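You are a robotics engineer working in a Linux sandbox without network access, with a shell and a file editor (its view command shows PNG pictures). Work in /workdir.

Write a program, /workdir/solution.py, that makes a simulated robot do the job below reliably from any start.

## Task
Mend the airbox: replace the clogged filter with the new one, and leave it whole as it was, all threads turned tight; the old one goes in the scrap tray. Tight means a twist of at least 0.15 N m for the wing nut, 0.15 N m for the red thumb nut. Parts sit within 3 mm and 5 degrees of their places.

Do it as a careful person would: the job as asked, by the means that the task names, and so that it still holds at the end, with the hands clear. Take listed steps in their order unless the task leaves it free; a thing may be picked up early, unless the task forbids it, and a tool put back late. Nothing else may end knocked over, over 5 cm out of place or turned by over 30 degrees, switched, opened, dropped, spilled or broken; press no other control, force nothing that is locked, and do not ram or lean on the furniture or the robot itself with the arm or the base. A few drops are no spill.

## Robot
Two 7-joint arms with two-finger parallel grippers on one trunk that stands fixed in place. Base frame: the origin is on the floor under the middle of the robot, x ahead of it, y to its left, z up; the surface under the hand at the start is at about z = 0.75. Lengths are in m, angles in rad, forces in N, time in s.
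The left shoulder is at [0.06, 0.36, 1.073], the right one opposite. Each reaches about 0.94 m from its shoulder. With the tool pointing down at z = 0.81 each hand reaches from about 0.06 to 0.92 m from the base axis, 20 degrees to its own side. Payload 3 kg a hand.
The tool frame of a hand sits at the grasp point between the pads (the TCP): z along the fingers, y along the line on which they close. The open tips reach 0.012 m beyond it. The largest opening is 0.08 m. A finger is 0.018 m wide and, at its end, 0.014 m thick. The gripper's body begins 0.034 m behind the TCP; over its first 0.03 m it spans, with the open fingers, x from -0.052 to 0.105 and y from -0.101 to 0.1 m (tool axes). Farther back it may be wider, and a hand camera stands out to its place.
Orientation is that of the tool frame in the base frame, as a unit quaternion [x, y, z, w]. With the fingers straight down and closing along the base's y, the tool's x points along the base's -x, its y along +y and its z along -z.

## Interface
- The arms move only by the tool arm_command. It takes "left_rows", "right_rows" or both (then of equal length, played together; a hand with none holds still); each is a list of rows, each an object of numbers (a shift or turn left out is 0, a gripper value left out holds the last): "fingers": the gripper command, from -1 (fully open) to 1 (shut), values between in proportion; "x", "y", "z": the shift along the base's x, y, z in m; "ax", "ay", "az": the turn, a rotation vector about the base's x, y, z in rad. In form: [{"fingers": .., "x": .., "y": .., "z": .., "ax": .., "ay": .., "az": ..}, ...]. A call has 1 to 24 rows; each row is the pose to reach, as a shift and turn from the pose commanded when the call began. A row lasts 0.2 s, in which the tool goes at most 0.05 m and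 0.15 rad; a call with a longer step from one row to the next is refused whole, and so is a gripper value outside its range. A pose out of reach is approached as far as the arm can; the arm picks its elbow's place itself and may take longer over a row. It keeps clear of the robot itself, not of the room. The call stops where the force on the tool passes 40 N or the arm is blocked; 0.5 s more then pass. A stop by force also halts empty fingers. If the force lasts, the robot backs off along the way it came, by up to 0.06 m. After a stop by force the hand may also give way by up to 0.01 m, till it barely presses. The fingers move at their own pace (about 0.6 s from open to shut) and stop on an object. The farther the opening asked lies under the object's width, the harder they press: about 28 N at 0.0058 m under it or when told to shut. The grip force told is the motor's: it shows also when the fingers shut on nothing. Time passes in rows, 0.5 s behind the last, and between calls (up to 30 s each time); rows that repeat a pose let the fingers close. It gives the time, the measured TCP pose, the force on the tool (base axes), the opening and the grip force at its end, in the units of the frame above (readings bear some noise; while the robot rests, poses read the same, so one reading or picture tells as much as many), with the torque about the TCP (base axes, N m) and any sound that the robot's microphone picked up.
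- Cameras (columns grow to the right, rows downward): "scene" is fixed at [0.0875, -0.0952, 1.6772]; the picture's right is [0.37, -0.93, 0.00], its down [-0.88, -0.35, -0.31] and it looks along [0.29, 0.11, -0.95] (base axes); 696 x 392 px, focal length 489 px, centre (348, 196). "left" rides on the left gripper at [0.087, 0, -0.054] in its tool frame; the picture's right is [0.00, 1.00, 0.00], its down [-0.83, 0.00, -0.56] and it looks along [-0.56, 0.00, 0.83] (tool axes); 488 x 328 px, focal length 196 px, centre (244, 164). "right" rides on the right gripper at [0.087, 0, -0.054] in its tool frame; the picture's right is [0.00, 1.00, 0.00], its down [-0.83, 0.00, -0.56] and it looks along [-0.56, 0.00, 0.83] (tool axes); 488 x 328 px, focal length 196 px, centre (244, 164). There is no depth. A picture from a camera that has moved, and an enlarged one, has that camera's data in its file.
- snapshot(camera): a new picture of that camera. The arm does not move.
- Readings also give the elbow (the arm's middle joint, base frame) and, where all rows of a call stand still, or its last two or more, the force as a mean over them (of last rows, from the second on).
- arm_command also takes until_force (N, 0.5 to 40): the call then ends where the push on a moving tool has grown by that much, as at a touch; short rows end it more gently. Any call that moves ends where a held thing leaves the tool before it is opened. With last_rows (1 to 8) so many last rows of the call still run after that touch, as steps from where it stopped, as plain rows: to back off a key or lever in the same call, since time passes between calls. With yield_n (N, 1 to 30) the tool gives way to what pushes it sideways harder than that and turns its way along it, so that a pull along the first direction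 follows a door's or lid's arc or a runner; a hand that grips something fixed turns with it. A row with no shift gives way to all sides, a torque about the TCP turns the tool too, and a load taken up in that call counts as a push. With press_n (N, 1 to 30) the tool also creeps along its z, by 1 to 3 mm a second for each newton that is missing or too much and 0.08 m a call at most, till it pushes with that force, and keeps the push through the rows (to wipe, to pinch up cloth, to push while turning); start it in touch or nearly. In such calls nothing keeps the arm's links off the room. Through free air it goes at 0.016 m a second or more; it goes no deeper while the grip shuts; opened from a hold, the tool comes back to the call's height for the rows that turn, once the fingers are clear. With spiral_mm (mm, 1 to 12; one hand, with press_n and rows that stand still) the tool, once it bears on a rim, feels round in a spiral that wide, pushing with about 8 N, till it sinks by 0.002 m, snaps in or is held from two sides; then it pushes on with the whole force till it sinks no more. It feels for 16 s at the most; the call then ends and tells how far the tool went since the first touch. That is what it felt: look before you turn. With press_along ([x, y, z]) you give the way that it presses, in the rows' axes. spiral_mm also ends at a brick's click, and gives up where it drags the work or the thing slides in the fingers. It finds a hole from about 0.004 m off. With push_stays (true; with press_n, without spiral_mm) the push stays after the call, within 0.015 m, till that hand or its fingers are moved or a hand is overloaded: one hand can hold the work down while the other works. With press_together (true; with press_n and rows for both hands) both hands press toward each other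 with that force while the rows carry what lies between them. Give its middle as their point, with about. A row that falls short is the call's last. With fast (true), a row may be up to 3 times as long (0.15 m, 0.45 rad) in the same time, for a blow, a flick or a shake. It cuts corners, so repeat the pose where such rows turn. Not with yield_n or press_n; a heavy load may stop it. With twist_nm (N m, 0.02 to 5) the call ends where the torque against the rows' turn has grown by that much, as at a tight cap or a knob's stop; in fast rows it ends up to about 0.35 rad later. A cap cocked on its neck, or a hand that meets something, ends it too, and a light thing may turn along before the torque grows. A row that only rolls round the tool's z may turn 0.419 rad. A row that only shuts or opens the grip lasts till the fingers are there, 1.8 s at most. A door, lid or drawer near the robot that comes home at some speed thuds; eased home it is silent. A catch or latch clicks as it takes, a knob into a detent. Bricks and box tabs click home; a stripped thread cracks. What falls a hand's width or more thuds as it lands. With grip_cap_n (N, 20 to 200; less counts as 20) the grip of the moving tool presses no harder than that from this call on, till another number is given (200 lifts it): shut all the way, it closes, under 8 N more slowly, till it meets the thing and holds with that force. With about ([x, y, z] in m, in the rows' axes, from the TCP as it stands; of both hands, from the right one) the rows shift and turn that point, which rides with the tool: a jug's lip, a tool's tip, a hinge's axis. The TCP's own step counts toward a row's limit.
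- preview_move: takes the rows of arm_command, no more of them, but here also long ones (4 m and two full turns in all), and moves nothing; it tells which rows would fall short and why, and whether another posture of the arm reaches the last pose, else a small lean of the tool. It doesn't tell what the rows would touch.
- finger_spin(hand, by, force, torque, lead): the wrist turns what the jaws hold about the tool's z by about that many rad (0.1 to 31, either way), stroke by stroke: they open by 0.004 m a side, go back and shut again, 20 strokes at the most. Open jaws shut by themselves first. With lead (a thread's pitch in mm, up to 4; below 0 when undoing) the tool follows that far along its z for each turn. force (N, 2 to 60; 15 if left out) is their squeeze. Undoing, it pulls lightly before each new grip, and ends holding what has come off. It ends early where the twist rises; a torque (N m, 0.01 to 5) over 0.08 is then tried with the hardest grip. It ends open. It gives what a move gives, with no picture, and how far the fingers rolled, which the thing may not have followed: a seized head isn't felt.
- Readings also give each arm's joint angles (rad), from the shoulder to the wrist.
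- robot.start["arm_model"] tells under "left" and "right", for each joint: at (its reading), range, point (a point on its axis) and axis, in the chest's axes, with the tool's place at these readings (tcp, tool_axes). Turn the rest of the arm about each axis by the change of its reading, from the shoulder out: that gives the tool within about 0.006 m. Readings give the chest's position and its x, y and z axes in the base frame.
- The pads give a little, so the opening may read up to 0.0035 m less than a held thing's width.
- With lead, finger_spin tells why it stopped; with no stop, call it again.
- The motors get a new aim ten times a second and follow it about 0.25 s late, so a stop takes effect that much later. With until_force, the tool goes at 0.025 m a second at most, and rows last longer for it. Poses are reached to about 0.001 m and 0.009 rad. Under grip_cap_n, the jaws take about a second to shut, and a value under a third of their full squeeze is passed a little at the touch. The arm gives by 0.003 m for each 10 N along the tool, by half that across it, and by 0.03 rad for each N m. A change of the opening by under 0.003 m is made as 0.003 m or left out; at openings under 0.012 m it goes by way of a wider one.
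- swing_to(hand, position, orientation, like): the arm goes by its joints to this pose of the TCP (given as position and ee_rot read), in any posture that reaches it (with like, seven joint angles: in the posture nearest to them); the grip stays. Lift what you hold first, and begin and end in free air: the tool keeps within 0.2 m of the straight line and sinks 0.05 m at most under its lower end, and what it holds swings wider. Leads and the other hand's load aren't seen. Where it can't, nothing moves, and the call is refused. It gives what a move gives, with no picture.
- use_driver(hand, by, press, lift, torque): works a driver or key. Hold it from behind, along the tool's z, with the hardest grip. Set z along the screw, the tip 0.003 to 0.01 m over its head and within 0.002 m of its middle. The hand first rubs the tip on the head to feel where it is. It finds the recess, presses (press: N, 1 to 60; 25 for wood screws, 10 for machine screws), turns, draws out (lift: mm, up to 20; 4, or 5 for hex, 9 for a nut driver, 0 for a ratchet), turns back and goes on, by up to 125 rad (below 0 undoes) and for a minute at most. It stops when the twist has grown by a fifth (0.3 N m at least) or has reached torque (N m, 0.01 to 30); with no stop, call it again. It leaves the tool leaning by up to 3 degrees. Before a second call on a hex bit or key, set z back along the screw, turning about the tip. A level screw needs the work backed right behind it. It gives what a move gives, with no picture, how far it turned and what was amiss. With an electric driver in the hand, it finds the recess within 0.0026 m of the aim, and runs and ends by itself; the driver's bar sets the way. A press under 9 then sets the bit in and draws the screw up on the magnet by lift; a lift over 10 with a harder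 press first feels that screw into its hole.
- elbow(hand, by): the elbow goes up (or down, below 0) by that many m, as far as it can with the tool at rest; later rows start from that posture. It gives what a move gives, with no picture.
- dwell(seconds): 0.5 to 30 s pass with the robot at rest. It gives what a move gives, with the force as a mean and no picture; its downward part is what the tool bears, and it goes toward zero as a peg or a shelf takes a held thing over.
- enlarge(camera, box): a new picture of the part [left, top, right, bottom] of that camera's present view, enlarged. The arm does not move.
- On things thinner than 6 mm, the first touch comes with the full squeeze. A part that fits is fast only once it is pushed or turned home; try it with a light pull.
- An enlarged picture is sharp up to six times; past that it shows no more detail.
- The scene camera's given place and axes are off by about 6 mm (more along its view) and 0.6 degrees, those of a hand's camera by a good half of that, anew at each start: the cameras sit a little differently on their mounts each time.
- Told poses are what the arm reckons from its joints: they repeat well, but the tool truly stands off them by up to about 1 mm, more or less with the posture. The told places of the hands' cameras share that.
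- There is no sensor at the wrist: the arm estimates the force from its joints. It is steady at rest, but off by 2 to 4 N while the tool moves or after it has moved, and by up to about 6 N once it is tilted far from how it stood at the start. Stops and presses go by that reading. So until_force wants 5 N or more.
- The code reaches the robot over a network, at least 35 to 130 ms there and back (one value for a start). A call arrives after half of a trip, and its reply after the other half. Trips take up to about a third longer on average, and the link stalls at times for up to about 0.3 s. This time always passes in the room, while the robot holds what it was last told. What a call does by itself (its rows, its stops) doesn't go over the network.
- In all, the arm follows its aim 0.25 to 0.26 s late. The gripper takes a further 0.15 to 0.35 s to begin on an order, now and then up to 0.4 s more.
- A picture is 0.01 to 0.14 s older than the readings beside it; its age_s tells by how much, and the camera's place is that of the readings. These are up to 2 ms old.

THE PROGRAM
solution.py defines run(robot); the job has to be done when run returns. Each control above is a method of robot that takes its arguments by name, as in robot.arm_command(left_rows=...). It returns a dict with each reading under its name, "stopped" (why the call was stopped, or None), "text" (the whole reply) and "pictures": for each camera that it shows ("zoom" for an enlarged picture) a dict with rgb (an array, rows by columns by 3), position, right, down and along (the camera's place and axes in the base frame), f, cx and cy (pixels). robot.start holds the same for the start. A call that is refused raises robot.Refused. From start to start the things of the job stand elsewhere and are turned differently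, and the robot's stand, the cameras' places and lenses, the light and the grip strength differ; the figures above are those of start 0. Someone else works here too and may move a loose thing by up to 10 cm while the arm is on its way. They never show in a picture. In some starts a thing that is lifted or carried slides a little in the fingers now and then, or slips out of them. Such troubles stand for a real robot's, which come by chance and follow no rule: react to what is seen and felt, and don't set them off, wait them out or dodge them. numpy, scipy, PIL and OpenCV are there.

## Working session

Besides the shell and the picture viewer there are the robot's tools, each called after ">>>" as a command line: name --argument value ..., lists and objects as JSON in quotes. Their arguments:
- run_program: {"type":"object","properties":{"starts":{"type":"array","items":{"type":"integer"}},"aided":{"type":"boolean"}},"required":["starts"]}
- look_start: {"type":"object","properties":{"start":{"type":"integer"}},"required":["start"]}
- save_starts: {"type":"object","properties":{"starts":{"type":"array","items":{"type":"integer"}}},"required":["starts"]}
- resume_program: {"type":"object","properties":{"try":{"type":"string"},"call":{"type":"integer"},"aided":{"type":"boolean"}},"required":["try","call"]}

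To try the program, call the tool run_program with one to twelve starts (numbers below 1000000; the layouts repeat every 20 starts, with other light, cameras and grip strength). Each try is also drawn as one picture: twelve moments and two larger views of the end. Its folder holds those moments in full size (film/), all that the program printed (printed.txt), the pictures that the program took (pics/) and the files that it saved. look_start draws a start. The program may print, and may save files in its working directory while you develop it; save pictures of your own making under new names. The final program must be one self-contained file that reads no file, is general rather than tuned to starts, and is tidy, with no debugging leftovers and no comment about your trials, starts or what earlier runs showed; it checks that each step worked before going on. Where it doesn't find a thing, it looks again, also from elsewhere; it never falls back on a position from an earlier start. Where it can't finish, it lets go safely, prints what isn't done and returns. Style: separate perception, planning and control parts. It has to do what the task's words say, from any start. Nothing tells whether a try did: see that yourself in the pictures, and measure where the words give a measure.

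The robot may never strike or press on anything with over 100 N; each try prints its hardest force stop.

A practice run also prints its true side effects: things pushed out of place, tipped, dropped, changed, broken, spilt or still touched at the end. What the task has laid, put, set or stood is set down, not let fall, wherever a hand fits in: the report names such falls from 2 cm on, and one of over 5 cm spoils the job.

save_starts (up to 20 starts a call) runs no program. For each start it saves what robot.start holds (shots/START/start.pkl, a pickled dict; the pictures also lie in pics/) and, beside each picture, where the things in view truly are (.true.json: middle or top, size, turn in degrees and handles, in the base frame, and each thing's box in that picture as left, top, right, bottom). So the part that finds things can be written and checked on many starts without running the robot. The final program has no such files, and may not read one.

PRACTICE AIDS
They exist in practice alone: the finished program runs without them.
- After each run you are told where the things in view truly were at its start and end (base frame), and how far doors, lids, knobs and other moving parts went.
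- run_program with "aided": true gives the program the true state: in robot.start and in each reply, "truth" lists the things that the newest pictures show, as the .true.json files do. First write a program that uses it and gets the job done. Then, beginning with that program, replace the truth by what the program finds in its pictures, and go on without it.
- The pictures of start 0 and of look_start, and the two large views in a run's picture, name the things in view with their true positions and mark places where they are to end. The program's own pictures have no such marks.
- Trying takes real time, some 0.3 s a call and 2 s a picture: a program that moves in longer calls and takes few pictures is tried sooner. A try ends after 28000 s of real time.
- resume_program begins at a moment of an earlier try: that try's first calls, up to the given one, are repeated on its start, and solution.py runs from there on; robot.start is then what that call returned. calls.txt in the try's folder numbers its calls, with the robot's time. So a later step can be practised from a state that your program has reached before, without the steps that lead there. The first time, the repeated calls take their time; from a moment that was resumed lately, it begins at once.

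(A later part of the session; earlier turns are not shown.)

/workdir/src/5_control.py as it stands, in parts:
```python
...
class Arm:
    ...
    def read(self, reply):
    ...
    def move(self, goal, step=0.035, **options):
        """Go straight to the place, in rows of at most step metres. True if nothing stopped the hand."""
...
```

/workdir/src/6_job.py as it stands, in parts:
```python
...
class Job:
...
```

```bash
cd /workdir; sed -n 1,330p src/6_job.py
```

```text
# ----------------------------------------------------------------------------
# Looking: where the camera goes, and what its pictures tell about the world
# ----------------------------------------------------------------------------

SURVEY = [(0.42, -0.2, 1.1, 0, 0.3), (0.42, 0.03, 1.1, 0, 0.3), (0.36, -0.1, 1.15, 0, 0.15), (0.48, 0.12, 1.1, 0.5, 0.3),
          (0.4, -0.18, 1.12, -0.5, 0.3)]
SEEN = 0.48  # the least likeness of a thing that is really there


class Eyes:
    def __init__(self, camera, pilot):
        self.camera, self.pilot, self.arm, self.world = camera, pilot, pilot.arm, pilot.world

    def view(self):
        world, tool = self.world, self.arm.pose
        riders = [(fingers_model(self.arm.opening), tool)]
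        if world.held:
            riders.append((world.held.model, tool * world.hold))
        return self.camera.view(riders, [(thing.model, pose) for thing, pose in world.obstacles()])

    def survey(self):
        """Find the closed box, calibrate the camera on it, and find all else on the bench."""
        arm, world = self.arm, self.world
        for count in (2, 5, 5):
            arm.move(np.r_[arm.aim.p[:2], 1.12, 0, 0])
            views = []
            for place in SURVEY[:count]:
                arm.move(place)
                views.append(self.view())
            box, score = find_closed_box(world.cover.model, views)
            if score > SEEN and self.calibrate_on(box, views) and self.find_surroundings(views):
                for part in world.parts:
                    if part is not world.new_filter:
                        world.put_inside(part)
                return
        raise Failure("the airbox, the new filter and the tray were not all found")

    def calibrate_on(self, box, far_views):
        arm, world = self.arm, self.world
        views = {0: list(far_views), 1: [], 2: []}
        for y, z, quarters in ((0, 0.18, 0), (0, 0.09, 0), (0, 0.09, 2), (0, 0.09, 1), (STUD_Y, 0.07, 0), (-STUD_Y, 0.07, 0)):
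            yaw = box.yaw + quarters * np.pi / 2
            if abs(yaw - arm.aim_yaw) > 1:
                arm.roll(yaw)
            arm.move(np.r_[box.apply((0, y, z)), yaw, 0])
            view = self.view()
            views[quarters] += [view, self.camera.close_up(view, box.apply((0, 0, 0.02)), 0.045)]
        error, box, score = calibrate(views[0], views[2], views[1], world.cover.model, box)
        note("calibrated", error.p * 1000, score)
        if score > 0.27:
            self.camera.error, world.housing.pose = error, box.moved((0, 0, -RIM))
        return score > 0.27

    def find_surroundings(self, views):
        world, box = self.world, self.world.housing.pose
        tray, tray_score = find_coloured(world.tray.model, views, BENCH)
        new_filter, filter_score = find_coloured(world.new_filter.model, views, BENCH)
        if min(tray_score, filter_score) < SEEN:
            return False
        corner, corner_score = find_bench_corner(views, box, tray)
        leaflet, leaflet_score = search(world.leaflet.model, views, Pose(box.p + (0.28, 0, 0)), 0.18, 0.35)
        note("surroundings", tray_score, filter_score, corner_score, leaflet_score)
        world.tray.pose, world.new_filter.pose, world.corner, world.leaflet.pose = tray, new_filter, corner, leaflet
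        return True

    def close_ups(self, view, thing, pose):
        """The view, with enlarged pictures of what tells most about the thing's place."""
        world = self.world
        if thing is world.housing:
            balls = [(pose.apply((0, y, 0.076)), 0.02) for y in (-STUD_Y, STUD_Y)]
        elif thing is world.cover:
            balls = [(pose.apply((0, 0, 0.02)), 0.04)]
        else:
            balls = [(pose.apply((0, 0, 0.7 * thing.model.height)), thing.model.radius + 0.008)] * (thing is not world.tray)
        return [view] + [self.camera.close_up(view, *ball) for ball in balls if view.shows(ball[0])]

    def sight(self, thing, view=None, span=0.012, swing=0.35):
        """Look for the thing on its level, near where it is thought to be, and note its pose. True if it is seen."""
        view = view or self.view()
        pose, score = search(thing.model, [view], thing.pose, span, np.pi if thing is self.world.wing_nut else swing)
        if score > 0.2:
            views = self.close_ups(view, thing, pose)
            pose, score = search(thing.model, views, pose, 0.004, 0.003 / thing.model.radius, 0.0005)
        note("sight", thing, pose, score)
        if score > SEEN:
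            self.world.update(thing, pose)
        return score > SEEN

    def locate(self, thing, view=None):
        """Update the thing's pose. True if it was where it was thought to be, so that the hand has not moved."""
        if self.sight(thing, view):
            return True
        self.hunt(thing)
        return False

    def hunt(self, thing):
        """Look from several places for a thing that is not where it was, or may not lie as it did."""
        world = self.world
        note("HUNT", thing)
        if thing in (world.box, world.housing, world.tray):
            found = self.hunt_standing(thing)
        elif thing in world.inside:
            found = self.hunt_standing(world.box) and self.examine(thing, thing.middle) or self.hunt_part(thing)
        else:
            found = self.hunt_part(thing)
        if not found:
            raise Failure(f"the {thing.name} was not found")

    def hunt_standing(self, thing):
        """For a thing that can only have been shifted and turned on the bench."""
        return any(self.pilot.try_travel(place) and self.sight(thing, span=0.13, swing=np.pi)
                   for place in plan_lookouts(self.world, thing, thing.middle, (0.19, 0.24))[:4])

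    def hunt_part(self, part):
        """For a part that may lie anywhere and anyhow."""
        tried = []
        for place, point in plan_search(self.world, part):
            for clue in self.clues(part, self.view(), point)[:2] if self.pilot.try_travel(place) else ():
                if sum(np.linalg.norm(clue - other) < 0.02 for other in tried) < 2:
                    tried.append(clue)
                    if self.examine(part, clue):
                        return True
        return False

    def clues(self, part, view, point):
        """Where the view, which looks at the point, suggests the middle of the part; likeliest first."""
        world, model = self.world, part.model
        if model.tint:
            alike = [(thing.model, pose) for thing, pose in world.obstacles(part) if thing.model.tint and thing is not world.tray]
            area = np.pi * model.radius ** 2
            hits = [world.first_hit(view.pose.p, place, part)
                    for place in blobs(view, model.tint, BENCH + model.middle[2], 0.04 * area, 4 * area, alike)]
            clues = [view.at_height(view.project(hit), hit[2] + model.middle[2]) if thing else hit
                     for hit, thing in hits if thing is not world.leaflet]
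            clues = sorted((c for c in clues if world.has_room_for(part, c)), key=lambda c: np.linalg.norm(c - point))
        else:
            levels = [(np.r_[point[:2], BENCH], 0.16, [0.002]), (world.seat(part).p, 0.09, [0, 0.008, 0.016])]
            found = [search_lying(model, [view], base + model.middle, model.rests[:1], span, heights, 0.004, world.room_test(part))
                     for base, span, heights in levels if view.shows(base)]
            clues = [pose.apply(model.middle) for pose, score in sorted(found, key=lambda f: -f[1]) if score > 0.25]
        note("clues", part, np.round(clues, 3).tolist(), peek=True)
        return clues

    def examine(self, part, point):
        """Look at the point from two sides for the part, however it lies, and note its pose. True if it is there."""
        world, model, views = self.world, part.model, []
        span = 0.012 + 0.3 * model.radius
        for place in plan_lookouts(world, part, point, model.radius + np.array([0.08, 0.12, 0.17]))[:6]:
            if len(views) < 2 and self.pilot.try_travel(place):
                views.append(self.camera.close_up(self.view(), point, model.radius + span))
        if not views:
            return False
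        step = max(0.0015, model.radius / 30)
        pose, score = search_lying(model, views, point, model.rests, span, np.arange(-0.6, 0.61, 0.15) * span, step, world.room_test(part))
        if pose.tilt < 0.15:
            flat = Pose.level(*pose.p[:2], BENCH if abs(pose.p[2] - BENCH) < 0.003 else pose.p[2], pose.yaw)
            flat = refine(model, flat, views, ON_A_LEVEL if model.symmetry else ON_A_LEVEL_ROUND, 0.001)
            if likeness(model, flat, views)[0] > score - 0.04:
                pose = flat
        note("examined", part, pose, pose.tilt, point.round(4).tolist(), score)
        if score > SEEN + 0.07 * bool(model.tint):
            world.found(part, pose)
            return True
        return False

    def measure_hold(self, view):
        """Find how the part lies in the fingers. True if it is seen there."""
        world, tool = self.world, self.arm.pose
        part = world.held
        views = self.close_ups(view, part, tool * world.hold)
        rolls = (-0.15, 0, 0.15) if part is world.wing_nut else [0]
        for span in (0.006, 0.016):
            pose, score = search_in_hand(part.model, views, tool, world.hold, rolls, span)
            note("hold", part, pose, score, tool.inverse() * pose)
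            if score > SEEN:
                world.hold = tool.inverse() * pose
                return True
        return False

    def measure_stud(self, view, tip):
        pose, score = search(stud_model(), [self.camera.close_up(view, tip, 0.01)], Pose(tip), 0.003, step=0.0003)
        note("stud", (pose.p - tip) * 1000, score)
        return pose.p if score > SEEN else tip

    def rise_of(self, nut):
        """How far the nut stands over its seat, seen from over it; None if it is not on its stud."""
        view, seat = self.view(), Pose((*nut.pose.p[:2], self.world.seat(nut).p[2]), nut.pose.R)
        pose, score = search_on_stud(nut.model, self.close_ups(view, nut, seat), seat, np.pi / 2)
        note("rise", nut, pose, score, pose.p[2] - seat.p[2])
        if score < SEEN:
            return None
        nut.pose = pose
        return pose.p[2] - seat.p[2]


# ----------------------------------------------------------------------------
# Handling: taking parts, setting them down and fitting them
# ----------------------------------------------------------------------------


class Handler:
    def __init__(self, eyes):
        self.eyes, self.pilot, self.arm, self.world = eyes, eyes.pilot, eyes.arm, eyes.world
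        self.in_doubt = False  # whether the held part may lie in the fingers otherwise than thought

    def make_room(self, part):
        """Move a neighbour aside if the hand cannot get at the part."""
        if not plan_grips(self.world, part) and (other := in_the_way(self.world, part)):
            note("MAKE ROOM", other)
            self.set_aside(other, [(part.middle, 0.11 + other.model.radius)])

    def hover_over(self, part, failed=()):
        """Bring the hand to a little short of the best grip that it can get to. Gives that grip."""
        grips = [place for place, _ in plan_grips(self.world, part, failed)[:8]]
        if not grips:
            raise Failure(f"the {part.name} lies where the hand cannot get at it")
        return grips[self.pilot.travel_to_any([backed(grip, HOVER) for grip in grips])]

    def reach_for(self, part, failed, roll=0.0):
        """Find the part and bring the open fingers round it. Grips that do not work are added to those that failed."""
        arm, eyes, hunted = self.arm, self.eyes, bool(failed)
        for _ in range(6):
            self.make_room(part)
            if abs(arm.opening - part.ready) > 0.003:
                arm.grip(part.ready)
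            if arm.askew:
                self.pilot.start_afresh()
            self.hover_over(part, failed)
            if part.pose.tilt > 0.05 or eyes.sight(part) or hunted:
                goal = self.hover_over(part, failed) + (0, 0, 0, roll, 0)
                note("grip", part, goal.round(3).tolist())
                if arm.roll(goal[3]) and arm.move(backed(goal, 0.022), step=0.005, until_force=8):
                    arm.settle_on(goal, step=0.004, until_force=8)
                if np.linalg.norm(arm.pose.p - goal[:3]) < 0.003:
                    return
                failed.append(goal)
                arm.move(backed(goal, HOVER))
            eyes.hunt(part)
            hunted = True
        raise Failure(f"the hand did not get round the {part.name}")

    def pick(self, part):
        arm, world, failed = self.arm, self.world, []
        for _ in range(4):
            self.reach_for(part, failed)
            arm.grip(part.width + 0.009 if part.spread else 0.0)
            if self.pilot.grips(part):
                under_studs = BENCH + MIDDLE_STUD_TOP - part.model.lowest(part.pose)
                lift = max(0.025, (under_studs + 0.012) * world.over_box(part.pose.p))
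                self.in_doubt = part.pose.tilt > 0.15 or abs(arm.opening - part.width) > 0.0035
                world.take(part, gripped(part, arm.pose.inverse() * part.pose))
                self.pilot.checked(arm.back_off(lift, step=0.012))
                return
            failed.append(arm.place)
            arm.grip(part.ready)
            arm.back_off(HOVER)
            self.eyes.hunt(part)
        raise Failure(f"the {part.name} could not be gripped")

    def let_go(self, level):
        """Open the fingers and rise. The part is taken to stand upright on the level, where it was left."""
        arm, world = self.arm, self.world
        part, pose = world.held, arm.pose * world.hold
        part.pose, world.held = Pose.level(*pose.p[:2], level, pose.yaw), None
        arm.grip(0.008 if part.spread else part.ready)
        arm.rise(HOVER)

    def gap_over(self, level):
        return self.world.held.model.lowest(self.arm.pose * self.world.hold) - level

    def press_down(self, level):
        """Lower the held part until it bears. Gives how far it then is over the level."""
        arm, checked = self.arm, self.pilot.checked
        if self.gap_over(level) < 0.006 or checked(arm.rise(0.004 - self.gap_over(level), 0.005, until_force=7)):
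            checked(arm.rise(-0.002 - self.gap_over(level), 0.0013, until_force=6))
        return self.gap_over(level)

    def set_down(self, point, yaw, tolerance=0.004):
        """Set the held part down on the point, and see how it lies. True if it stands there as it was set."""
        arm, world = self.arm, self.world
        part = world.held
        self.pilot.travel(raised(setting_place(part, world.hold, point, yaw), HOVER))
        measured = self.eyes.measure_hold(self.eyes.view())
        self.pilot.travel(raised(setting_place(part, world.hold, point, yaw), 0.035))
        gap = self.press_down(point[2])
        if gap > tolerance:
            self.pilot.checked(arm.rise(0.01))
            gap = self.press_down(point[2])
        note("down", part, gap, arm.place.round(3).tolist(), (arm.pose * world.hold).tilt)
        if gap > tolerance:
            self.pilot.checked(arm.rise(HOVER))
            raise Blocked
        sure = measured and not self.in_doubt and gap < 0.004 and abs(upright_pitch(world.hold)) < 0.3
        self.let_go(point[2])
        if sure:
            return self.eyes.locate(part)
        if not self.eyes.examine(part, part.middle):
            self.eyes.hunt(part)
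        return False

    def park(self, avoid=()):
        """Set the held part down on a free spot. True if it stands there."""
        part, tried = self.world.held, []
        while len(tried) < 4 and (spot := plan_parking(self.world, [*avoid, *tried])):
            try:
                return self.set_down(*spot, tolerance=0.004 + 0.007 * len(tried))
            except Blocked:
                tried.append((spot[0], 0.07))
        raise Failure(f"there is no room to put the {part.name} down")

    def scrap(self):
        """Set the held part into the tray. True if it is seen in there."""
        world, eyes = self.world, self.eyes
        part, tray = world.held, world.tray
        for _ in range(4):
            self.pilot.travel((*tray.pose.p[:2], BENCH + 0.11, 0, 0))
            try:
                if eyes.locate(tray):
                    self.set_down(tray.pose.p + 0.004 * UP, 0.0)
                    eyes.locate(tray)
                    return world.in_tray(part)
            except Blocked:
                if world.held is None:
                    raise
        raise Failure(f"the {part.name} does not go into the tray")

    def aim_at_stud(self):
        """Bring the held part over its stud, and measure both. Gives the stud's tip."""
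        world, eyes = self.world, self.eyes
```

```bash
cd /workdir; sed -n 331,640p src/6_job.py; cat dev/spy.py dev/drop.py dev/build.sh dev/ed.py dev/rec.py dev/st.py dev/show.py dev/sum.py
```

```text
        part = world.held
        for _ in range(5):
            box = world.housing.pose
            over = world.stud_tip(part) + (box.R @ (0.08, 0, 0.05) if part is world.cover else 0.025 * UP)
            self.pilot.travel((*over + world.hold.p[2] * UP, box.yaw, 0))
            view = eyes.view()
            if eyes.locate(world.box, view) and abs(wrap(world.housing.pose.yaw - box.yaw)) < 0.15:
                eyes.measure_hold(view)
                tip = world.stud_tip(part)
                return eyes.measure_stud(view, tip) if part in world.nuts else tip
        raise Failure("the box does not stay in its place")

    def fit(self, level):
        """Put the held part over its stud and lower it to the level. False if it does not go on as it is held."""
        arm, world, checked = self.arm, self.world, self.pilot.checked
        part = world.held
        for _ in range(3):
            tip = self.aim_at_stud() if fit_for_stud(part, world.hold) else None
            if not fit_for_stud(part, world.hold):
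                return False
            yaw = world.housing.pose.yaw - wrap((Pose(R=DOWN) * world.hold).yaw, np.pi) * (part is world.cover)
            place = setting_place(part, world.hold, tip, yaw)
            checked(arm.move(raised(place, 0.018)))
            entered = (checked(arm.move(raised(place, 0.009), until_force=8))
                       and checked(arm.settle_on(raised(place, 0.003), until_force=8))
                       and checked(arm.settle_on(raised(place, -0.004), until_force=6, step=0.0015)))
            gap = self.press_down(level) if entered else self.gap_over(level)
            note("fit", part, gap, (arm.pose.p - place[:3])[:2] * 1000)
            if gap > 0.002:
                checked(arm.feel_in())
                gap = self.press_down(level)
                note("felt", part, gap, (arm.pose.p - place[:3])[:2] * 1000)
            if gap < 0.002:
                return True
            checked(arm.move(raised(place, 0.015), step=0.01))
        return False

    def install(self):
        """Fit the held part, or else set it aside to take it afresh. True if it is seen in its place."""
        world = self.world
        part = world.held
        level = world.seat(part).p[2] + LOOSE * (part in world.nuts)
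        if self.in_doubt or not self.fit(level):
            self.in_doubt = True
            self.park()
            return False
        self.let_go(level)
        world.put_inside(part, part.pose)
        return self.eyes.locate(part) or part in world.inside and abs(part.pose.p[2] - level) < 0.003

    def recover(self, part):
        """Find a part that has left the fingers."""
        arm = self.arm
        part.pose, self.world.held = Pose.level(*arm.pose.p[:2], BENCH, arm.yaw), None
        note("SLIPPED", part, arm.pose.p, peek=True)
        arm.grip(part.ready)
        arm.rise(HOVER)
        self.eyes.hunt(part)

    def carry(self, part, deliver, good_enough=lambda: False):
        """Take the part and deliver it; take it again where that fails, unless it has come to lie well enough."""
        for _ in range(10):
            try:
                self.pick(part)
                if deliver():
                    return
            except Slipped:
                self.recover(part)
            if good_enough():
                return
        raise Failure(f"the {part.name} could not be put in its place")

    def set_aside(self, part, avoid=()):
        world = self.world
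        self.carry(part, partial(self.park, avoid), lambda: not avoid and part not in world.inside and stands_free(world, part))


# ----------------------------------------------------------------------------
# Threads
# ----------------------------------------------------------------------------

PITCH = 0.001 / (2 * np.pi)  # metres that a nut travels for each radian
LOOSE = 0.0062  # how high a nut lies over its seat when it is off the thread
TIGHT = 0.15


class Spanner:
    """Turns nuts with the fingers. The box stands loose on the bench, so the hand leans on it while it twists hard."""

    def __init__(self, handler):
        self.handler, self.eyes, self.arm, self.world = handler, handler.eyes, handler.arm, handler.world

    def reach(self, nut):
        """Bring the fingers round the nut, and give its rise. The wing nut is turned by its hub, with the wings between the fingers."""
        self.handler.reach_for(nut, [], np.pi / 2 * nut.flat_sided)
        if nut not in self.world.inside:
            raise Failure(f"the {nut.name} is not on its stud")
        return nut.pose.p[2] - self.world.seat(nut).p[2]

    def grip_point(self, nut, rise):
        return np.r_[nut.pose.p[:2], self.world.seat(nut).p[2] + nut.grip_z + np.clip(rise, 0, LOOSE)]

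    def stroke(self, nut, way):
        """The hand's yaw at the start of the next stroke, and its sweep; way is 1 to undo, -1 to do up."""
        arm = self.arm
        if not nut.flat_sided:
            return arm.middle_yaw - 2 * way, 4.0 * way
        start = arm.middle_yaw - 0.8 * way
        start += wrap(arm.aim_yaw - start, np.pi)
        return start, arm.middle_yaw + way * np.pi / 2 - start

    def leave(self, nut):
        """Let go of the nut and look at it from above. Gives its rise."""
        arm = self.arm
        arm.grip(nut.ready)
        arm.rise(HOVER)
        if nut.flat_sided:
            nut.pose = Pose.level(*nut.pose.p, arm.aim_yaw + np.pi / 2)
        for _ in range(3):
            self.handler.hover_over(nut)
            rise = self.eyes.rise_of(nut)
            if rise is not None:
                return rise
            self.eyes.hunt(nut)
            if nut not in self.world.inside:
                return np.inf
        raise Failure(f"the {nut.name} is not seen on its stud")

    def unscrew(self, nut):
        arm = self.arm
        for _ in range(4):
            rise = self.reach(nut)
            start, sweep = self.stroke(nut, 1)
            going = (arm.regrip(nut.ready, self.grip_point(nut, rise), start)
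                     and arm.twist_through([0.0] + steps(0, 0.6, 0.08) + steps(0.6, sweep, 0.3), 15))
            arm.ease_off()
            while going and rise + sweep * PITCH < LOOSE + 3 * PITCH:
                rise += sweep * PITCH
                start, sweep = self.stroke(nut, 1)
                going = arm.regrip(nut.ready, self.grip_point(nut, rise + 2 * PITCH), start, sweep)
            if self.leave(nut) > LOOSE - 0.0012 and (going or nut not in self.world.inside):
                return
        raise Failure(f"the {nut.name} does not come loose")

    def run_down(self, nut, rise, until):
        """Spin the free nut down to that rise. False if a stroke was stopped."""
        arm = self.arm
        while rise > until + 0.3 * PITCH:
            start, sweep = self.stroke(nut, -1)
            sweep = max(sweep, (until - rise) / PITCH)
            point = self.grip_point(nut, rise - 2 * PITCH)
            if rise < LOOSE - 2 * PITCH:
                going = arm.regrip(nut.ready, point, start, sweep)
            else:
                going = arm.regrip(nut.ready, point, start) and arm.twist_through([0.0] + steps(0, sweep, 0.25), 6)
                arm.ease_off()
            if not going:
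                return False
            rise += sweep * PITCH
        return True

    def idle_twists(self, nut):
        """What the twist reads while the open hand rolls as it does in tightening."""
        arm, felt = self.arm, []
        arm.grip(nut.ready)
        for _ in range(6):
            arm.twist_through([-0.08] * 2, 0)
            felt.append(arm.felt_twist())
        arm.roll(arm.aim_yaw + 0.48)
        return felt

    def take_hold(self, nut, rise):
        """Grip the nut afresh for tightening. Gives how far the hand can then roll."""
        self.arm.ease_off()
        start, sweep = self.stroke(nut, -1)
        self.arm.regrip(nut.ready, self.grip_point(nut, rise), start)
        return 0.4 - sweep

    def tighten(self, nut, rise):
        """Turn the nut in small steps until it resists. Gives the twist that it then bears."""
        arm, idle = self.arm, self.idle_twists(nut)
        felt, twists, zero, left = [], np.zeros(4), np.median(idle), 0.0
        while rise > -8 * PITCH and np.sum(twists > 0.1) < 20 and twists[-4:].mean() < (0.27 if nut.flat_sided else 0.19):
            if left <= 0:
                left = self.take_hold(nut, rise)
            angle = 0.07 if twists[-1] > 0.08 else 0.14
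            if not arm.twist_through([-angle] * 2, 11):
                break
            rise, left = rise - angle * PITCH, left - angle
            felt.append(arm.felt_twist())
            zero = np.median(idle + felt[:-8])
            twists = np.r_[np.zeros(4), felt - zero]
            note("step", nut, rise / PITCH, twists[-1], arm.twist, arm.push, arm.pose.p[2], peek=twists[-1] > 0.08)
            if arm.pose.p[2] < self.grip_point(nut, rise)[2] - 0.002:
                if not nut.flat_sided and twists[-3:].mean() > 0.08:
                    break
                left = 0.0
        twist = twists[-4:].mean() if nut.flat_sided else self.wring(nut, zero)
        arm.ease_off()
        return twist

    def wring(self, nut, zero):
        """The last of the turn for a round nut. The pads pass on more twist the less the hand leans, so the lean fades."""
        arm, twists = self.arm, []
        self.take_hold(nut, 0.0)
        for lean in (8, 7, 6, 5, 4, 3, 3):
            arm.twist_through([-0.08] * 2, lean)
            twists.append(arm.felt_twist() - zero)
            note("step", nut, 99.0, twists[-1], arm.twist, arm.push, arm.pose.p[2], peek=True)
            if len(twists) > 3 and np.mean(twists[-3:]) > 0.28:
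                break
        return np.mean(twists[-4:])

    def screw_down(self, nut):
        """Gives the twist that the nut was tightened to."""
        for attempt in range(3):
            rise = self.reach(nut)
            rise, margin = (rise, 8 * PITCH) if attempt else (LOOSE, 3.5 * PITCH)
            twist = self.tighten(nut, min(rise, margin)) if self.run_down(nut, rise, margin) else 0.0
            note("done", nut, twist, peek=True)
            seated = self.leave(nut) < 0.0015
            if seated and (twist > TIGHT + 0.02 or attempt == 2):
                return twist
        raise Failure(f"the {nut.name} does not screw down")


# ----------------------------------------------------------------------------
# The job
# ----------------------------------------------------------------------------


class Job:
    def __init__(self, robot):
        self.robot, self.arm, self.world = robot, Arm(robot, "right"), World()
        self.pilot = Pilot(self.arm, self.world)
        self.camera = Camera(robot, "right")
        self.eyes = Eyes(self.camera, self.pilot)
        self.handler = Handler(self.eyes)
        self.spanner = Spanner(self.handler)

    def get_ready(self):
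        """Take the left arm out of the way, and look the bench over."""
        left = Arm(self.robot, "left")
        left.move(np.r_[left.aim.p[:2], 1.15, left.aim_yaw, 0])
        left.move((0.32, 0.58, 1.15, 0, 0))
        self.eyes.survey()

    def take_off(self, part):
        if part in self.world.nuts:
            self.spanner.unscrew(part)
        self.handler.set_aside(part)

    def scrap(self, part):
        self.handler.carry(part, self.handler.scrap)

    def put_on(self, part):
        self.handler.carry(part, self.handler.install)
        if part in self.world.nuts:
            twist = self.spanner.screw_down(part)
            print(f"The {part.name} bears {twist:.2f} N m" + ("." if twist >= TIGHT else ", so it may not be tight."))

    def withdraw(self):
        """Set down what the hand still holds, and take the hand clear."""
        arm, world = self.arm, self.world
        if world.held:
            with suppress(Failure, Slipped):
                self.handler.park()
        if world.held:
            arm.rise(BENCH - arm.pose.p[2], 0.005, until_force=7)
            self.handler.let_go(BENCH)
        elif arm.squeeze > 10:
            arm.grip(arm.opening + 0.012)
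        if world.corner is None or not self.pilot.try_travel(free_air(world)):
            arm.rise(max(BENCH + 0.24 - arm.pose.p[2], 0), until_force=15)

    def steps(self):
        """(what is to be done, how, with which part), in order."""
        world = self.world
        off = (*world.thumb_nuts, world.cover, world.wing_nut, world.plate)
        on = (world.new_filter, world.plate, world.wing_nut, world.cover, *world.thumb_nuts)
        return ([("find the parts", self.get_ready)]
                + [(f"take off the {part.name}", partial(self.take_off, part)) for part in off]
                + [("put the clogged filter in the tray", partial(self.scrap, world.old_filter))]
                + [(f"fit the {part.name}", partial(self.put_on, part)) for part in on])

    def run(self):
        to_do = self.steps()
        try:
            while to_do:
                note("STEP", 13 - len(to_do))
                to_do[0][1]()
                del to_do[0]
            print("The airbox is mended.")
        except Exception as trouble:
            note("TROUBLE", traceback.format_exc())
            print(f"Stopped: {trouble}. Not done: {'; '.join(words for words, _ in to_do)}.")
        with suppress(Failure, self.robot.Refused):
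            self.withdraw()


def run(robot):
    Job(robot).run()


# ---- dev only ----
import pickle, traceback, time
np.set_printoptions(precision=2, suppress=True, linewidth=200)
class Spy:
    def __init__(s, robot):
        s.r = robot; s.start = robot.start; s.Refused = robot.Refused; s.n = 0; s.truth = robot.start.get('truth') or []; s.f = open('log.txt', 'w'); s.t = 0; s.T = {}
    def log(s, *a): print(*a, file=s.f, flush=True)
    def __getattr__(s, name):
        def call(**kw):
            s.n += 1
            r = getattr(s.r, name)(**kw)
            for p in (r.get('pictures') or {}).values(): p['tag'] = s.n
            if 'truth' in r and name == 'snapshot':
                s.truth = r['truth']; stale(s)
                for t in s.truth:
                    if 'centre' in t and any(k in t['name'] for k in ('tray', 'leaflet', 'filter housing')):
                        o = s.T.get(t['name'])
                        if o and np.abs(np.subtract(o['centre'], t['centre'])).max() > 0.008: s.log('   MOVED', s.n, t['name'], o['centre'], o['yaw'], t['centre'], t['yaw'])
                        s.T[t['name']] = t
            if 'right_position' in r and 'left_rows' not in kw:
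                s.t = r['t']; o = {k: v for k, v in kw.items() if not k.endswith('rows')}
                g = lambda k: r['right_' + k]
                s.log(f"  c{s.n} t{r['t']:.0f} n{len(kw.get('right_rows', []))} {o or ''} p{g('position')} y{Pose(R=Rotation.from_quat(g('ee_rot')).as_matrix()).yaw:.2f} F{g('contact_force')} Mz{g('moment')[2]} w{g('grip_width')} g{g('grip_force')} q{g('joint angles')[1]:.1f},{g('joint angles')[2]:.1f}", short(r['stopped']), r.get('heard') or '')
            return r
        return call
STALE = set(); LOST = [None]
def stale(s):
    w = JOB.world
    for th in w.parts + [w.tray, w.housing]:
        if th.pose is None: continue
        t = truth_of(th, th.pose.p)
        if t and ('thumb' not in th.name or sum('thumb' in x['name'] for x in s.truth) == 2):
            d = np.linalg.norm(np.array(t['centre'][:2]) - th.pose.p[:2]); key = (th.name, round(t['centre'][0], 2), round(t['centre'][1], 2))
            if d > 0.022 and not (th.pose.p[2] == BENCH and th is LOST[0]) and key not in STALE: STALE.add(key); s.log(f'STALE c{s.n}', th.name, th.pose.p[:2], '->', t['centre'], t['yaw'], t['tilt'])
STATES = {}
def checkpoint(k):
    w = JOB.world; pk = lambda p: p and (p.p.tolist(), p.R.tolist())
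    STATES[k] = dict(n=SPY.n, t=SPY.t, things={t.name: pk(t.pose) for t in w.parts + [w.housing, w.tray, w.leaflet]}, corner=pk(w.corner), inside=[p.name for p in w.inside],
                     error=pk(JOB.camera.error), aim=pk(JOB.arm.aim), aim_yaw=float(JOB.arm.aim_yaw))
    pickle.dump(STATES, open('states.pkl', 'wb'))
def restore(st):
    w = JOB.world; T = {t.name: t for t in w.parts + [w.housing, w.tray, w.leaflet]}; un = lambda p: p and Pose(*p)
    for n, p in st['things'].items(): T[n].pose = un(p)
    w.corner, w.inside, JOB.camera.error, JOB.arm.aim, JOB.arm.aim_yaw = un(st['corner']), [T[n] for n in st['inside']], un(st['error']), un(st['aim']), st['aim_yaw']
def short(t):
    import re
    return 'STOP ' + re.sub(r'stopped in |\(right hand\)|the | on tool', '', t)[:60] if t else ''
SPY = None; REC = []
KEY = {'cover': 'cover', 'housing': 'filter housing', 'scrap tray': 'scrap tray'}
def truth_of(thing, near):
    key = KEY.get(thing.name, 'thumb' if 'thumb' in thing.name else thing.name)
    c = [t for t in SPY.truth if key in t['name'] and 'centre' in t]
    return min(c, key=lambda t: np.linalg.norm(np.array(t['centre'])[:2] - near[:2]), default=None)
def note(what, *a, peek=False):
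    out = []; thing = None
    if what == 'STEP': checkpoint(a[0])
    if what == "SLIPPED": LOST[0] = a[0]
    if what == "grip": LOST[0] = None
    for x in a:
        if isinstance(x, Thing): thing = x; out.append(x.name)
        elif isinstance(x, Pose) and thing is not None and x is a[1]:
            t = truth_of(thing, x.p); mid = x.apply((0.014 * (thing.name == "housing"), 0, (thing.model.height if thing.name != "housing" else .09) / 2))
            out.append(f"at{np.round(x.p, 4).tolist()} yaw{np.degrees(x.yaw):.1f}" + (f" err{(mid - t['centre']) * 1000} tyaw{t['yaw'] + 90} tilt{t['tilt']}" if t else ''))
        elif isinstance(x, Pose): out.append(f"p{x.p * 1000} r{np.degrees(turn_vector(x.R @ DOWN))}")
        elif isinstance(x, float): out.append(f"{x:.4f}")
        else: out.append(str(x))
    if peek and SPY.start.get('truth') is not None:
        SPY.snapshot(camera='right'); t = truth_of(thing, JOB.arm.pose.p); h = truth_of(JOB.world.housing, JOB.arm.pose.p)
        out.append(f"T{t and (t['centre'], t['yaw'], t['tilt'])} H{h and (h['centre'][:2], h['yaw'])}")
    SPY.log(f"{what} c{SPY.n}", *out)
_vi = View.__init__
def _view_init(self, picture, *a, **k):
    _vi(self, picture, *a, **k)
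    if 'tag' in picture:
        names = {id(t.model): t.name for t in JOB.world.parts + [JOB.world.housing, JOB.world.tray, JOB.world.leaflet]}
        pk = lambda L: [(names.get(id(m), 'fingers'), p.p, p.R) for m, p in L]
        REC.append(dict(tag=picture['tag'], err=(JOB.camera.error.p, JOB.camera.error.R), opening=JOB.arm.opening, riders=pk(self.riders), others=pk(self.blockers[len(self.riders):]), truth=SPY.truth))
View.__init__ = _view_init
_ji = Job.__init__
def _job_init(self, robot):
    global JOB
    JOB = self; _ji(self, robot)
Job.__init__ = _job_init
_run = run
def run(robot):
    global SPY
    SPY = Spy(robot); t0 = time.process_time()
    try: _run(SPY)
    except Exception:
        SPY.log(traceback.format_exc()); print(traceback.format_exc()[-300:])
    pickle.dump(REC, open('views.pkl', 'wb')); print(f'cpu {time.process_time() - t0:.0f}')

# ---- dev only: open the fingers now and then while carrying
DROP = dict(p=0.27, most=4, n=0, armed=False, rng=None)
_take = World.take
def _take2(self, part, hold):
    if DROP['rng'] is None: DROP['rng'] = np.random.default_rng(int(abs(self.housing.pose.p[0]) * 1e6))
    DROP['armed'] = DROP['n'] < DROP['most'] and DROP['rng'].random() < DROP['p'] * (0.4 if JOB.handler.in_doubt else 1); _take(self, part, hold)
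World.take = _take2
_move = Arm.move
def _move2(self, goal, step=0.035, **o):
    w = JOB.world; goal = np.array(goal, float)
    if w.held and DROP['armed'] and step == 0.03 and np.linalg.norm((goal - self.place)[:2]) > 0.08:
        for _ in range(20):
            at = self.place + DROP['rng'].uniform(0.1, 1) * (goal - self.place); loc = np.abs(w.housing.pose.local(at[:3]))
            if not (w.held is w.wing_nut and loc[0] < .085 and loc[1] < .12): break
        else: return _move(self, goal, step, **o)
        DROP['armed'] = False; DROP['n'] += 1; _move(self, at, step); part = w.held
        SPY.log('INJECT', part.name, at.round(3).tolist())
        d = (goal - at)[:3]; d = d / (np.linalg.norm(d) + 1e-9) * min(0.012, np.linalg.norm(d)); f = finger_command(0.011 if part.spread else self.opening + 0.004)
        self.command([dict(x=d[0] * k / 2, y=d[1] * k / 2, fingers=f) for k in (1, 2, 3)], self.aim.moved(1.5 * d * (1, 1, 0)), self.aim_yaw)
        self.grip(part.width + 0.009 if part.spread else 0.0); return False
    return _move(self, goal, step, **o)
Arm.move = _move2
cd /workdir; cat src/[1-9]_*.py dev/spy.py $1 > solution.py; python3 -c "import solution"
import os; os.chdir('/workdir')
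G,M,V,P,C,J=['src/'+f for f in ('1_geometry.py','2_models.py','3_perception.py','4_planning.py','5_control.py','6_job.py')]
def sub(path, old, new, count=1):
    s = open(path).read()
    assert old in s, (path, old[:60])
    open(path, 'w').write(s.replace(old, new, count))
def block(path, start, end, new):
    s = open(path).read(); a = s.index(start); b = s.index(end, a + 1)
    open(path, 'w').write(s[:a] + new + s[b:])
from bundle import *; import pickle,re
W=World(); THINGS={t.name:t for t in W.parts+[W.housing,W.tray,W.leaflet]}
class Run:
    def __init__(s,d):
        s.d=d if d.startswith('runs') else glob.glob('runs/'+d)[0]; s.R={r['tag']:r for r in pickle.load(open(s.d+'/views.pkl','rb'))}; s.log=open(s.d+'/log.txt').read().splitlines()
        fs=sorted([f for f in glob.glob(s.d+'/pics/*.png') if '/000_' not in f],key=lambda f:int(f.split('/')[-1].split('_')[0])); s.F={}; k=0
        for t,r in sorted(s.R.items()):
            p=(Pose(*r['riders'][0][1:])*MOUNT).p
            while np.linalg.norm(np.array(json.load(open(fs[k][:-4]+'.json'))['position'])-p)>0.003: k+=1
            s.F[t]=fs[k]; k+=1
    def view(s,tag):
        r=s.R[tag]; f=s.F[tag]
        un=lambda L:[(fingers_model(r['opening']) if n=='fingers' else THINGS[n].model,Pose(p,R)) for n,p,R in L]
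        v=View(load(f),Pose(*r['err']),un(r['riders']),un(r['others'])); v.tool=v.riders[0][1]; v.rec=r; v.zoom='zoom' in f; v.tag=tag; return v
    def group(s,tag):
        "full view and zooms up to tag"
        t=tag
        while t not in s.R or 'zoom' in s.F[t]: t-=1
        return [s.view(k) for k in range(t,tag+1) if k in s.R]
    def notes(s,what,name):
        return [int(l.split()[1][1:]) for l in s.log if l.startswith(what+' ') and name in l]
def truth_pose(v,thing,near):
    key={'cover':'cover','housing':'filter housing'}.get(thing.name,'thumb' if 'thumb' in thing.name else thing.name)
    t=min([t for t in v.rec['truth'] if key in t['name'] and 'centre' in t],key=lambda t:np.linalg.norm(np.array(t['centre'])[:2]-near[:2]))
    p=Pose.level(*t['centre'],np.radians(t['yaw']+90)); h=.09 if thing.name=='housing' else thing.model.height
    return p*Pose((-0.014*(thing.name=='housing'),0,-h/2))
from bundle import *; import pickle,time
np.set_printoptions(precision=3, suppress=True, linewidth=200)
def state(run,k=None):
    S=pickle.load(open(f'runs/{run}/states.pkl','rb')); st=S[max(S) if k is None else k]; w=World()
    T={t.name:t for t in w.parts+[w.housing,w.tray,w.leaflet]}; un=lambda p:p and Pose(*p)
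    for n,p in st['things'].items(): T[n].pose=un(p)
    w.corner,w.inside=un(st['corner']),[T[n] for n in st['inside']]; return w
import sys; sys.path.insert(0,'/workdir/dev')
from rec import *
# usage: show.py run:tag[:thing] ...   draws the group of views ending at tag, with the logged pose
ims=[]
for a in sys.argv[1:]:
    run,tag,*rest=a.split(':'); r=Run(run); tag=int(tag); items=[]
    for l in r.log:
        m=re.match(rf'(sight|rise|hold) c{tag} (.*?) at(\[.*?\]) yaw([-\d.]+)',l)
        if m: items=[(THINGS[m[2]].model,Pose.level(*eval(m[3]),np.radians(float(m[4]))))]
    vs=r.group(tag)
    if rest: vs=[vs[int(k)] for k in rest[0].split(',')]
    ims+=[draw(v,items,1) for v in vs]
save(ims,3)
import sys,glob,re
for d in sorted(glob.glob(f'runs/{sys.argv[1]}_start*'),key=lambda d:int(d.split('start')[1])):
    L=open(d+'/log.txt').read().splitlines(); o=[]
    for l in L:
        w=l.split()
        if not w: continue
        name=''.join(x[0] for x in w[2:4] if x[0].isalpha() and not x.startswith('at['))
        if w[0]=='straightened': o.append('S')
        elif w[0]=='INJECT': o.append('\n    INJ')
        elif w[0]=='SLIPPED': o.append(f"SLIP:{name}{w[1]}")
        elif w[0]=='HUNT': o.append(f"H:{name}{w[1]}")
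        elif w[0]=='MAKE': o.append(l)
        elif w[0]=='clues': o.append(f"cl{l.split(' T')[0].count('], [')+1-l.count(' [] ')}")
        elif w[0]=='examined':
            m=re.search(r'err\[(.*?)\] tyaw\S+ tilt(\d+) ([\d.]+)',l); e=m and max(abs(float(x)) for x in m[1].split())
            o.append(f"ex{w[1]}({w[-1][:4]}"+(f" e{e:.0f} t{float(m[3])*57.3:.0f}/{m[2]})" if m else ')'))
        elif w[0] in('STALE','MOVED'): o.append(f"{w[0]}:{name}{w[1]}")
        elif 'Error' in l or l.startswith(('solution.','Failure','Blocked','__main__')): o.append('\n    !! '+l.strip()[:150])
        elif w[0]=='STEP': step=w[2]
        elif w[0]=='sight' and float(w[-1])<.48: o.append(f'low:{name}{w[1]}={w[-1][:4]}')
        elif w[0]=='hold':
            s=float(re.search(r' ([-\d.]+) p\[',l).group(1))
            if s<.5: o.append(f'lowhold:{name}{w[1]}={s:.2f}')
        elif w[0]=='fit' and float(re.search(r' (-?0\.\d{4}) ',l).group(1))>.002: o.append(f'miss:{name}{w[1]}')
        elif w[0]=='felt': o.append(f'felt={float(re.search(r" (-?0\.\d{4}) ",l).group(1))*1e3:.1f}')
        elif w[0]=='done': o.append(f'{name}={float(re.search(r" (-?[0-9.]+)( T|$)",l).group(1)):.2f}')
        elif 'passed' in l or 'blocked' in l: o.append('HARD'+w[0])
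    print(d.split('_')[1],' '.join(o),'| step',step)
```

```bash
cd /workdir; cp -r src /tmp/src_025; cat > dev/x3.py <<'EOF'

def _run(robot):
    job = Job(robot); arm = job.arm
    def show(t, r=None): print(t, arm.joints.round(2), arm.pose.p.round(3), round(arm.yaw, 2), r and (r['right_elbow'], r['t'], r['text'][:200]))
    arm.move((0.45, -0.3, 1.05, 0, 0.3)); show('a')
    for k in range(2):
        for p in [(0.55, 0.0, 1.02, 2.5, 0.3), (0.3, -0.1, 1.0, -1.2, 0.3), (0.3, -0.6, 1.02, 1.5, 0.3), (0.5, 0.1, 1.02, 3.0, 0.3)]:
            ok = arm.move(p); show(f'm{ok}')
            if k:
                r = robot.elbow(hand='right', by=0.3); arm.read(r); show('  e', r)
        r = robot.elbow(hand='right', by=0.3); arm.read(r); show('  E', r)
    r = robot.elbow(hand='right', by=-0.03); arm.read(r); show('  D', r)
    r = robot.elbow(hand='right', by=0.3); arm.read(r); show('  E', r)
EOF
sh dev/build.sh dev/x3.py
```

```text
(no output)
```

>>> run_program --starts '[0]' --aided true

```text
start 0: the program ran to its end; ended at 48 s after 19 calls; force stops 3, the hardest at 47 N; side effects: none; picture: runs/026_start0/film.png
truly, at the start (base frame, m): air filter housing middle [0.377, -0.069, 0.795], turned -103.0 degrees; new filter middle [0.349, -0.277, 0.779], turned -87.0 degrees; housing cover middle [0.364, -0.065, 0.836], turned -103.0 degrees; red thumb nut middle [0.382, 0.012, 0.833], turned -103.0 degrees; red thumb nut middle [0.345, -0.143, 0.833], turned -103.0 degrees; scrap tray top [0.348, 0.138, 0.754], turned -95.0 degrees; scrap tray middle [0.348, 0.138, 0.765], turned -95.0 degrees; airbox leaflet middle [0.647, -0.074, 0.883], turned -96.0 degrees
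truly, at the end (base frame, m): air filter housing middle [0.377, -0.069, 0.795], turned -103.0 degrees; new filter middle [0.349, -0.277, 0.779], turned -87.0 degrees; housing cover middle [0.364, -0.065, 0.836], turned -103.0 degrees; red thumb nut middle [0.382, 0.012, 0.833], turned -103.0 degrees; red thumb nut middle [0.345, -0.143, 0.833], turned -103.0 degrees; scrap tray top [0.348, 0.138, 0.754], turned -95.0 degrees; airbox leaflet middle [0.647, -0.074, 0.883], turned -96.0 degrees; scrap tray middle [0.348, 0.138, 0.765], turned -95.0 degrees
.18  2.22 -0.38  0.79 -1.71] [ 0.5  -0.01  1.02] 2.7 None
  e [ 0.92  0.04 -0.18  2.21 -0.38  0.8  -1.71] [ 0.5  -0.01  1.02] 2.7 ([0.128, -0.2959, 1.3859], 23.9, 't: 23.9\nleft_position: [0.5217, 0.1867, 1.0196]\nleft_ee_rot: [-0.037, 0.999, -0.018, -0.012]\nleft_contact_force: [1.1, 0.4, 1.5]\nleft_moment: [-0.01, 0.23, 0.21]\nleft_grip_width: 0.0799\nleft_grip_forc')
mTrue [ 0.75 -0.56 -0.01  2.85  0.39  0.78  1.67] [ 0.3 -0.1  1. ] -1.21 None
  e [ 0.75 -0.56 -0.02  2.85  0.39  0.78  1.67] [ 0.3 -0.1  1. ] -1.2 ([-0.0122, -0.428, 1.3839], 31.8, 't: 31.8\nleft_position: [0.5218, 0.1869, 1.0196]\nleft_ee_rot: [-0.038, 0.999, -0.018, -0.012]\nleft_contact_force: [2.5, 0.2, 1.3]\nleft_moment: [-0.08, 0.39, 0.01]\nleft_grip_width: 0.0799\nleft_grip_forc')
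mFalse [ 0.41 -1.22 -0.94  2.8  -1.16  1.52 -1.3 ] [ 0.3  -0.59  1.02] 1.45 None
  e [-0.45 -0.72 -0.23  2.89 -0.55  0.89 -1.76] [ 0.3  -0.59  1.02] 1.45 ([-0.082, -0.3121, 1.363], 38.4, 't: 38.4\nleft_position: [0.5218, 0.187, 1.0195]\nleft_ee_rot: [-0.038, 0.999, -0.018, -0.012]\nleft_contact_force: [2.1, 1.6, 1.3]\nleft_moment: [-0.13, 0.26, -0.03]\nleft_grip_width: 0.0799\nleft_grip_forc')
mFalse [ 0.4   0.08  0.42  2.16 -0.42  0.82 -1.76] [0.48 0.03 1.02] 2.84 None
  e [ 0.4   0.08  0.42  2.16 -0.42  0.82 -1.76] [0.48 0.03 1.02] 2.84 ([0.1389, -0.291, 1.3821], 43.6, 't: 43.6\nleft_position: [0.522, 0.1877, 1.0196]\nleft_ee_rot: [-0.04, 0.999, -0.018, -0.013]\nleft_contact_force: [3.6, 2.4, 0.9]\nleft_moment: [0.06, 0.24, 0.04]\nleft_grip_width: 0.0799\nleft_grip_force: ')
  E [ 0.4   0.08  0.42  2.16 -0.42  0.82 -1.76] [0.48 0.03 1.02] 2.84 ([0.1389, -0.291, 1.3821], 44.4, 't: 44.4\nleft_position: [0.522, 0.1877, 1.0196]\nleft_ee_rot: [-0.04, 0.999, -0.018, -0.013]\nleft_contact_force: [3.6, 2.3, 0.9]\nleft_moment: [0.04, 0.27, 0.04]\nleft_grip_width: 0.0799\nleft_grip_force: ')
  D [-0.54  0.45  1.45  2.11 -0.88  1.04 -1.47] [0.48 0.03 1.02] 2.84 ([0.2271, -0.3641, 1.3539], 46.5, 't: 46.5\nleft_position: [0.5224, 0.1876, 1.0196]\nleft_ee_rot: [-0.04, 0.999, -0.018, -0.013]\nleft_contact_force: [6.1, 1.6, 2.0]\nleft_moment: [-0.17, 0.67, 0.14]\nleft_grip_width: 0.0799\nleft_grip_force')
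  E [-0.31  0.18  1.15  2.14 -0.58  0.87 -1.66] [0.48 0.03 1.02] 2.85 ([0.1668, -0.3161, 1.3781], 47.7, 't: 47.7\nleft_position: [0.522, 0.1874, 1.0195]\nleft_ee_rot: [-0.04, 0.999, -0.017, -0.013]\nleft_contact_force: [4.4, 1.0, 0.5]\nleft_moment: [-0.23, 0.43, 0.17]\nleft_grip_width: 0.0799\nleft_grip_force:')
cpu 0
```

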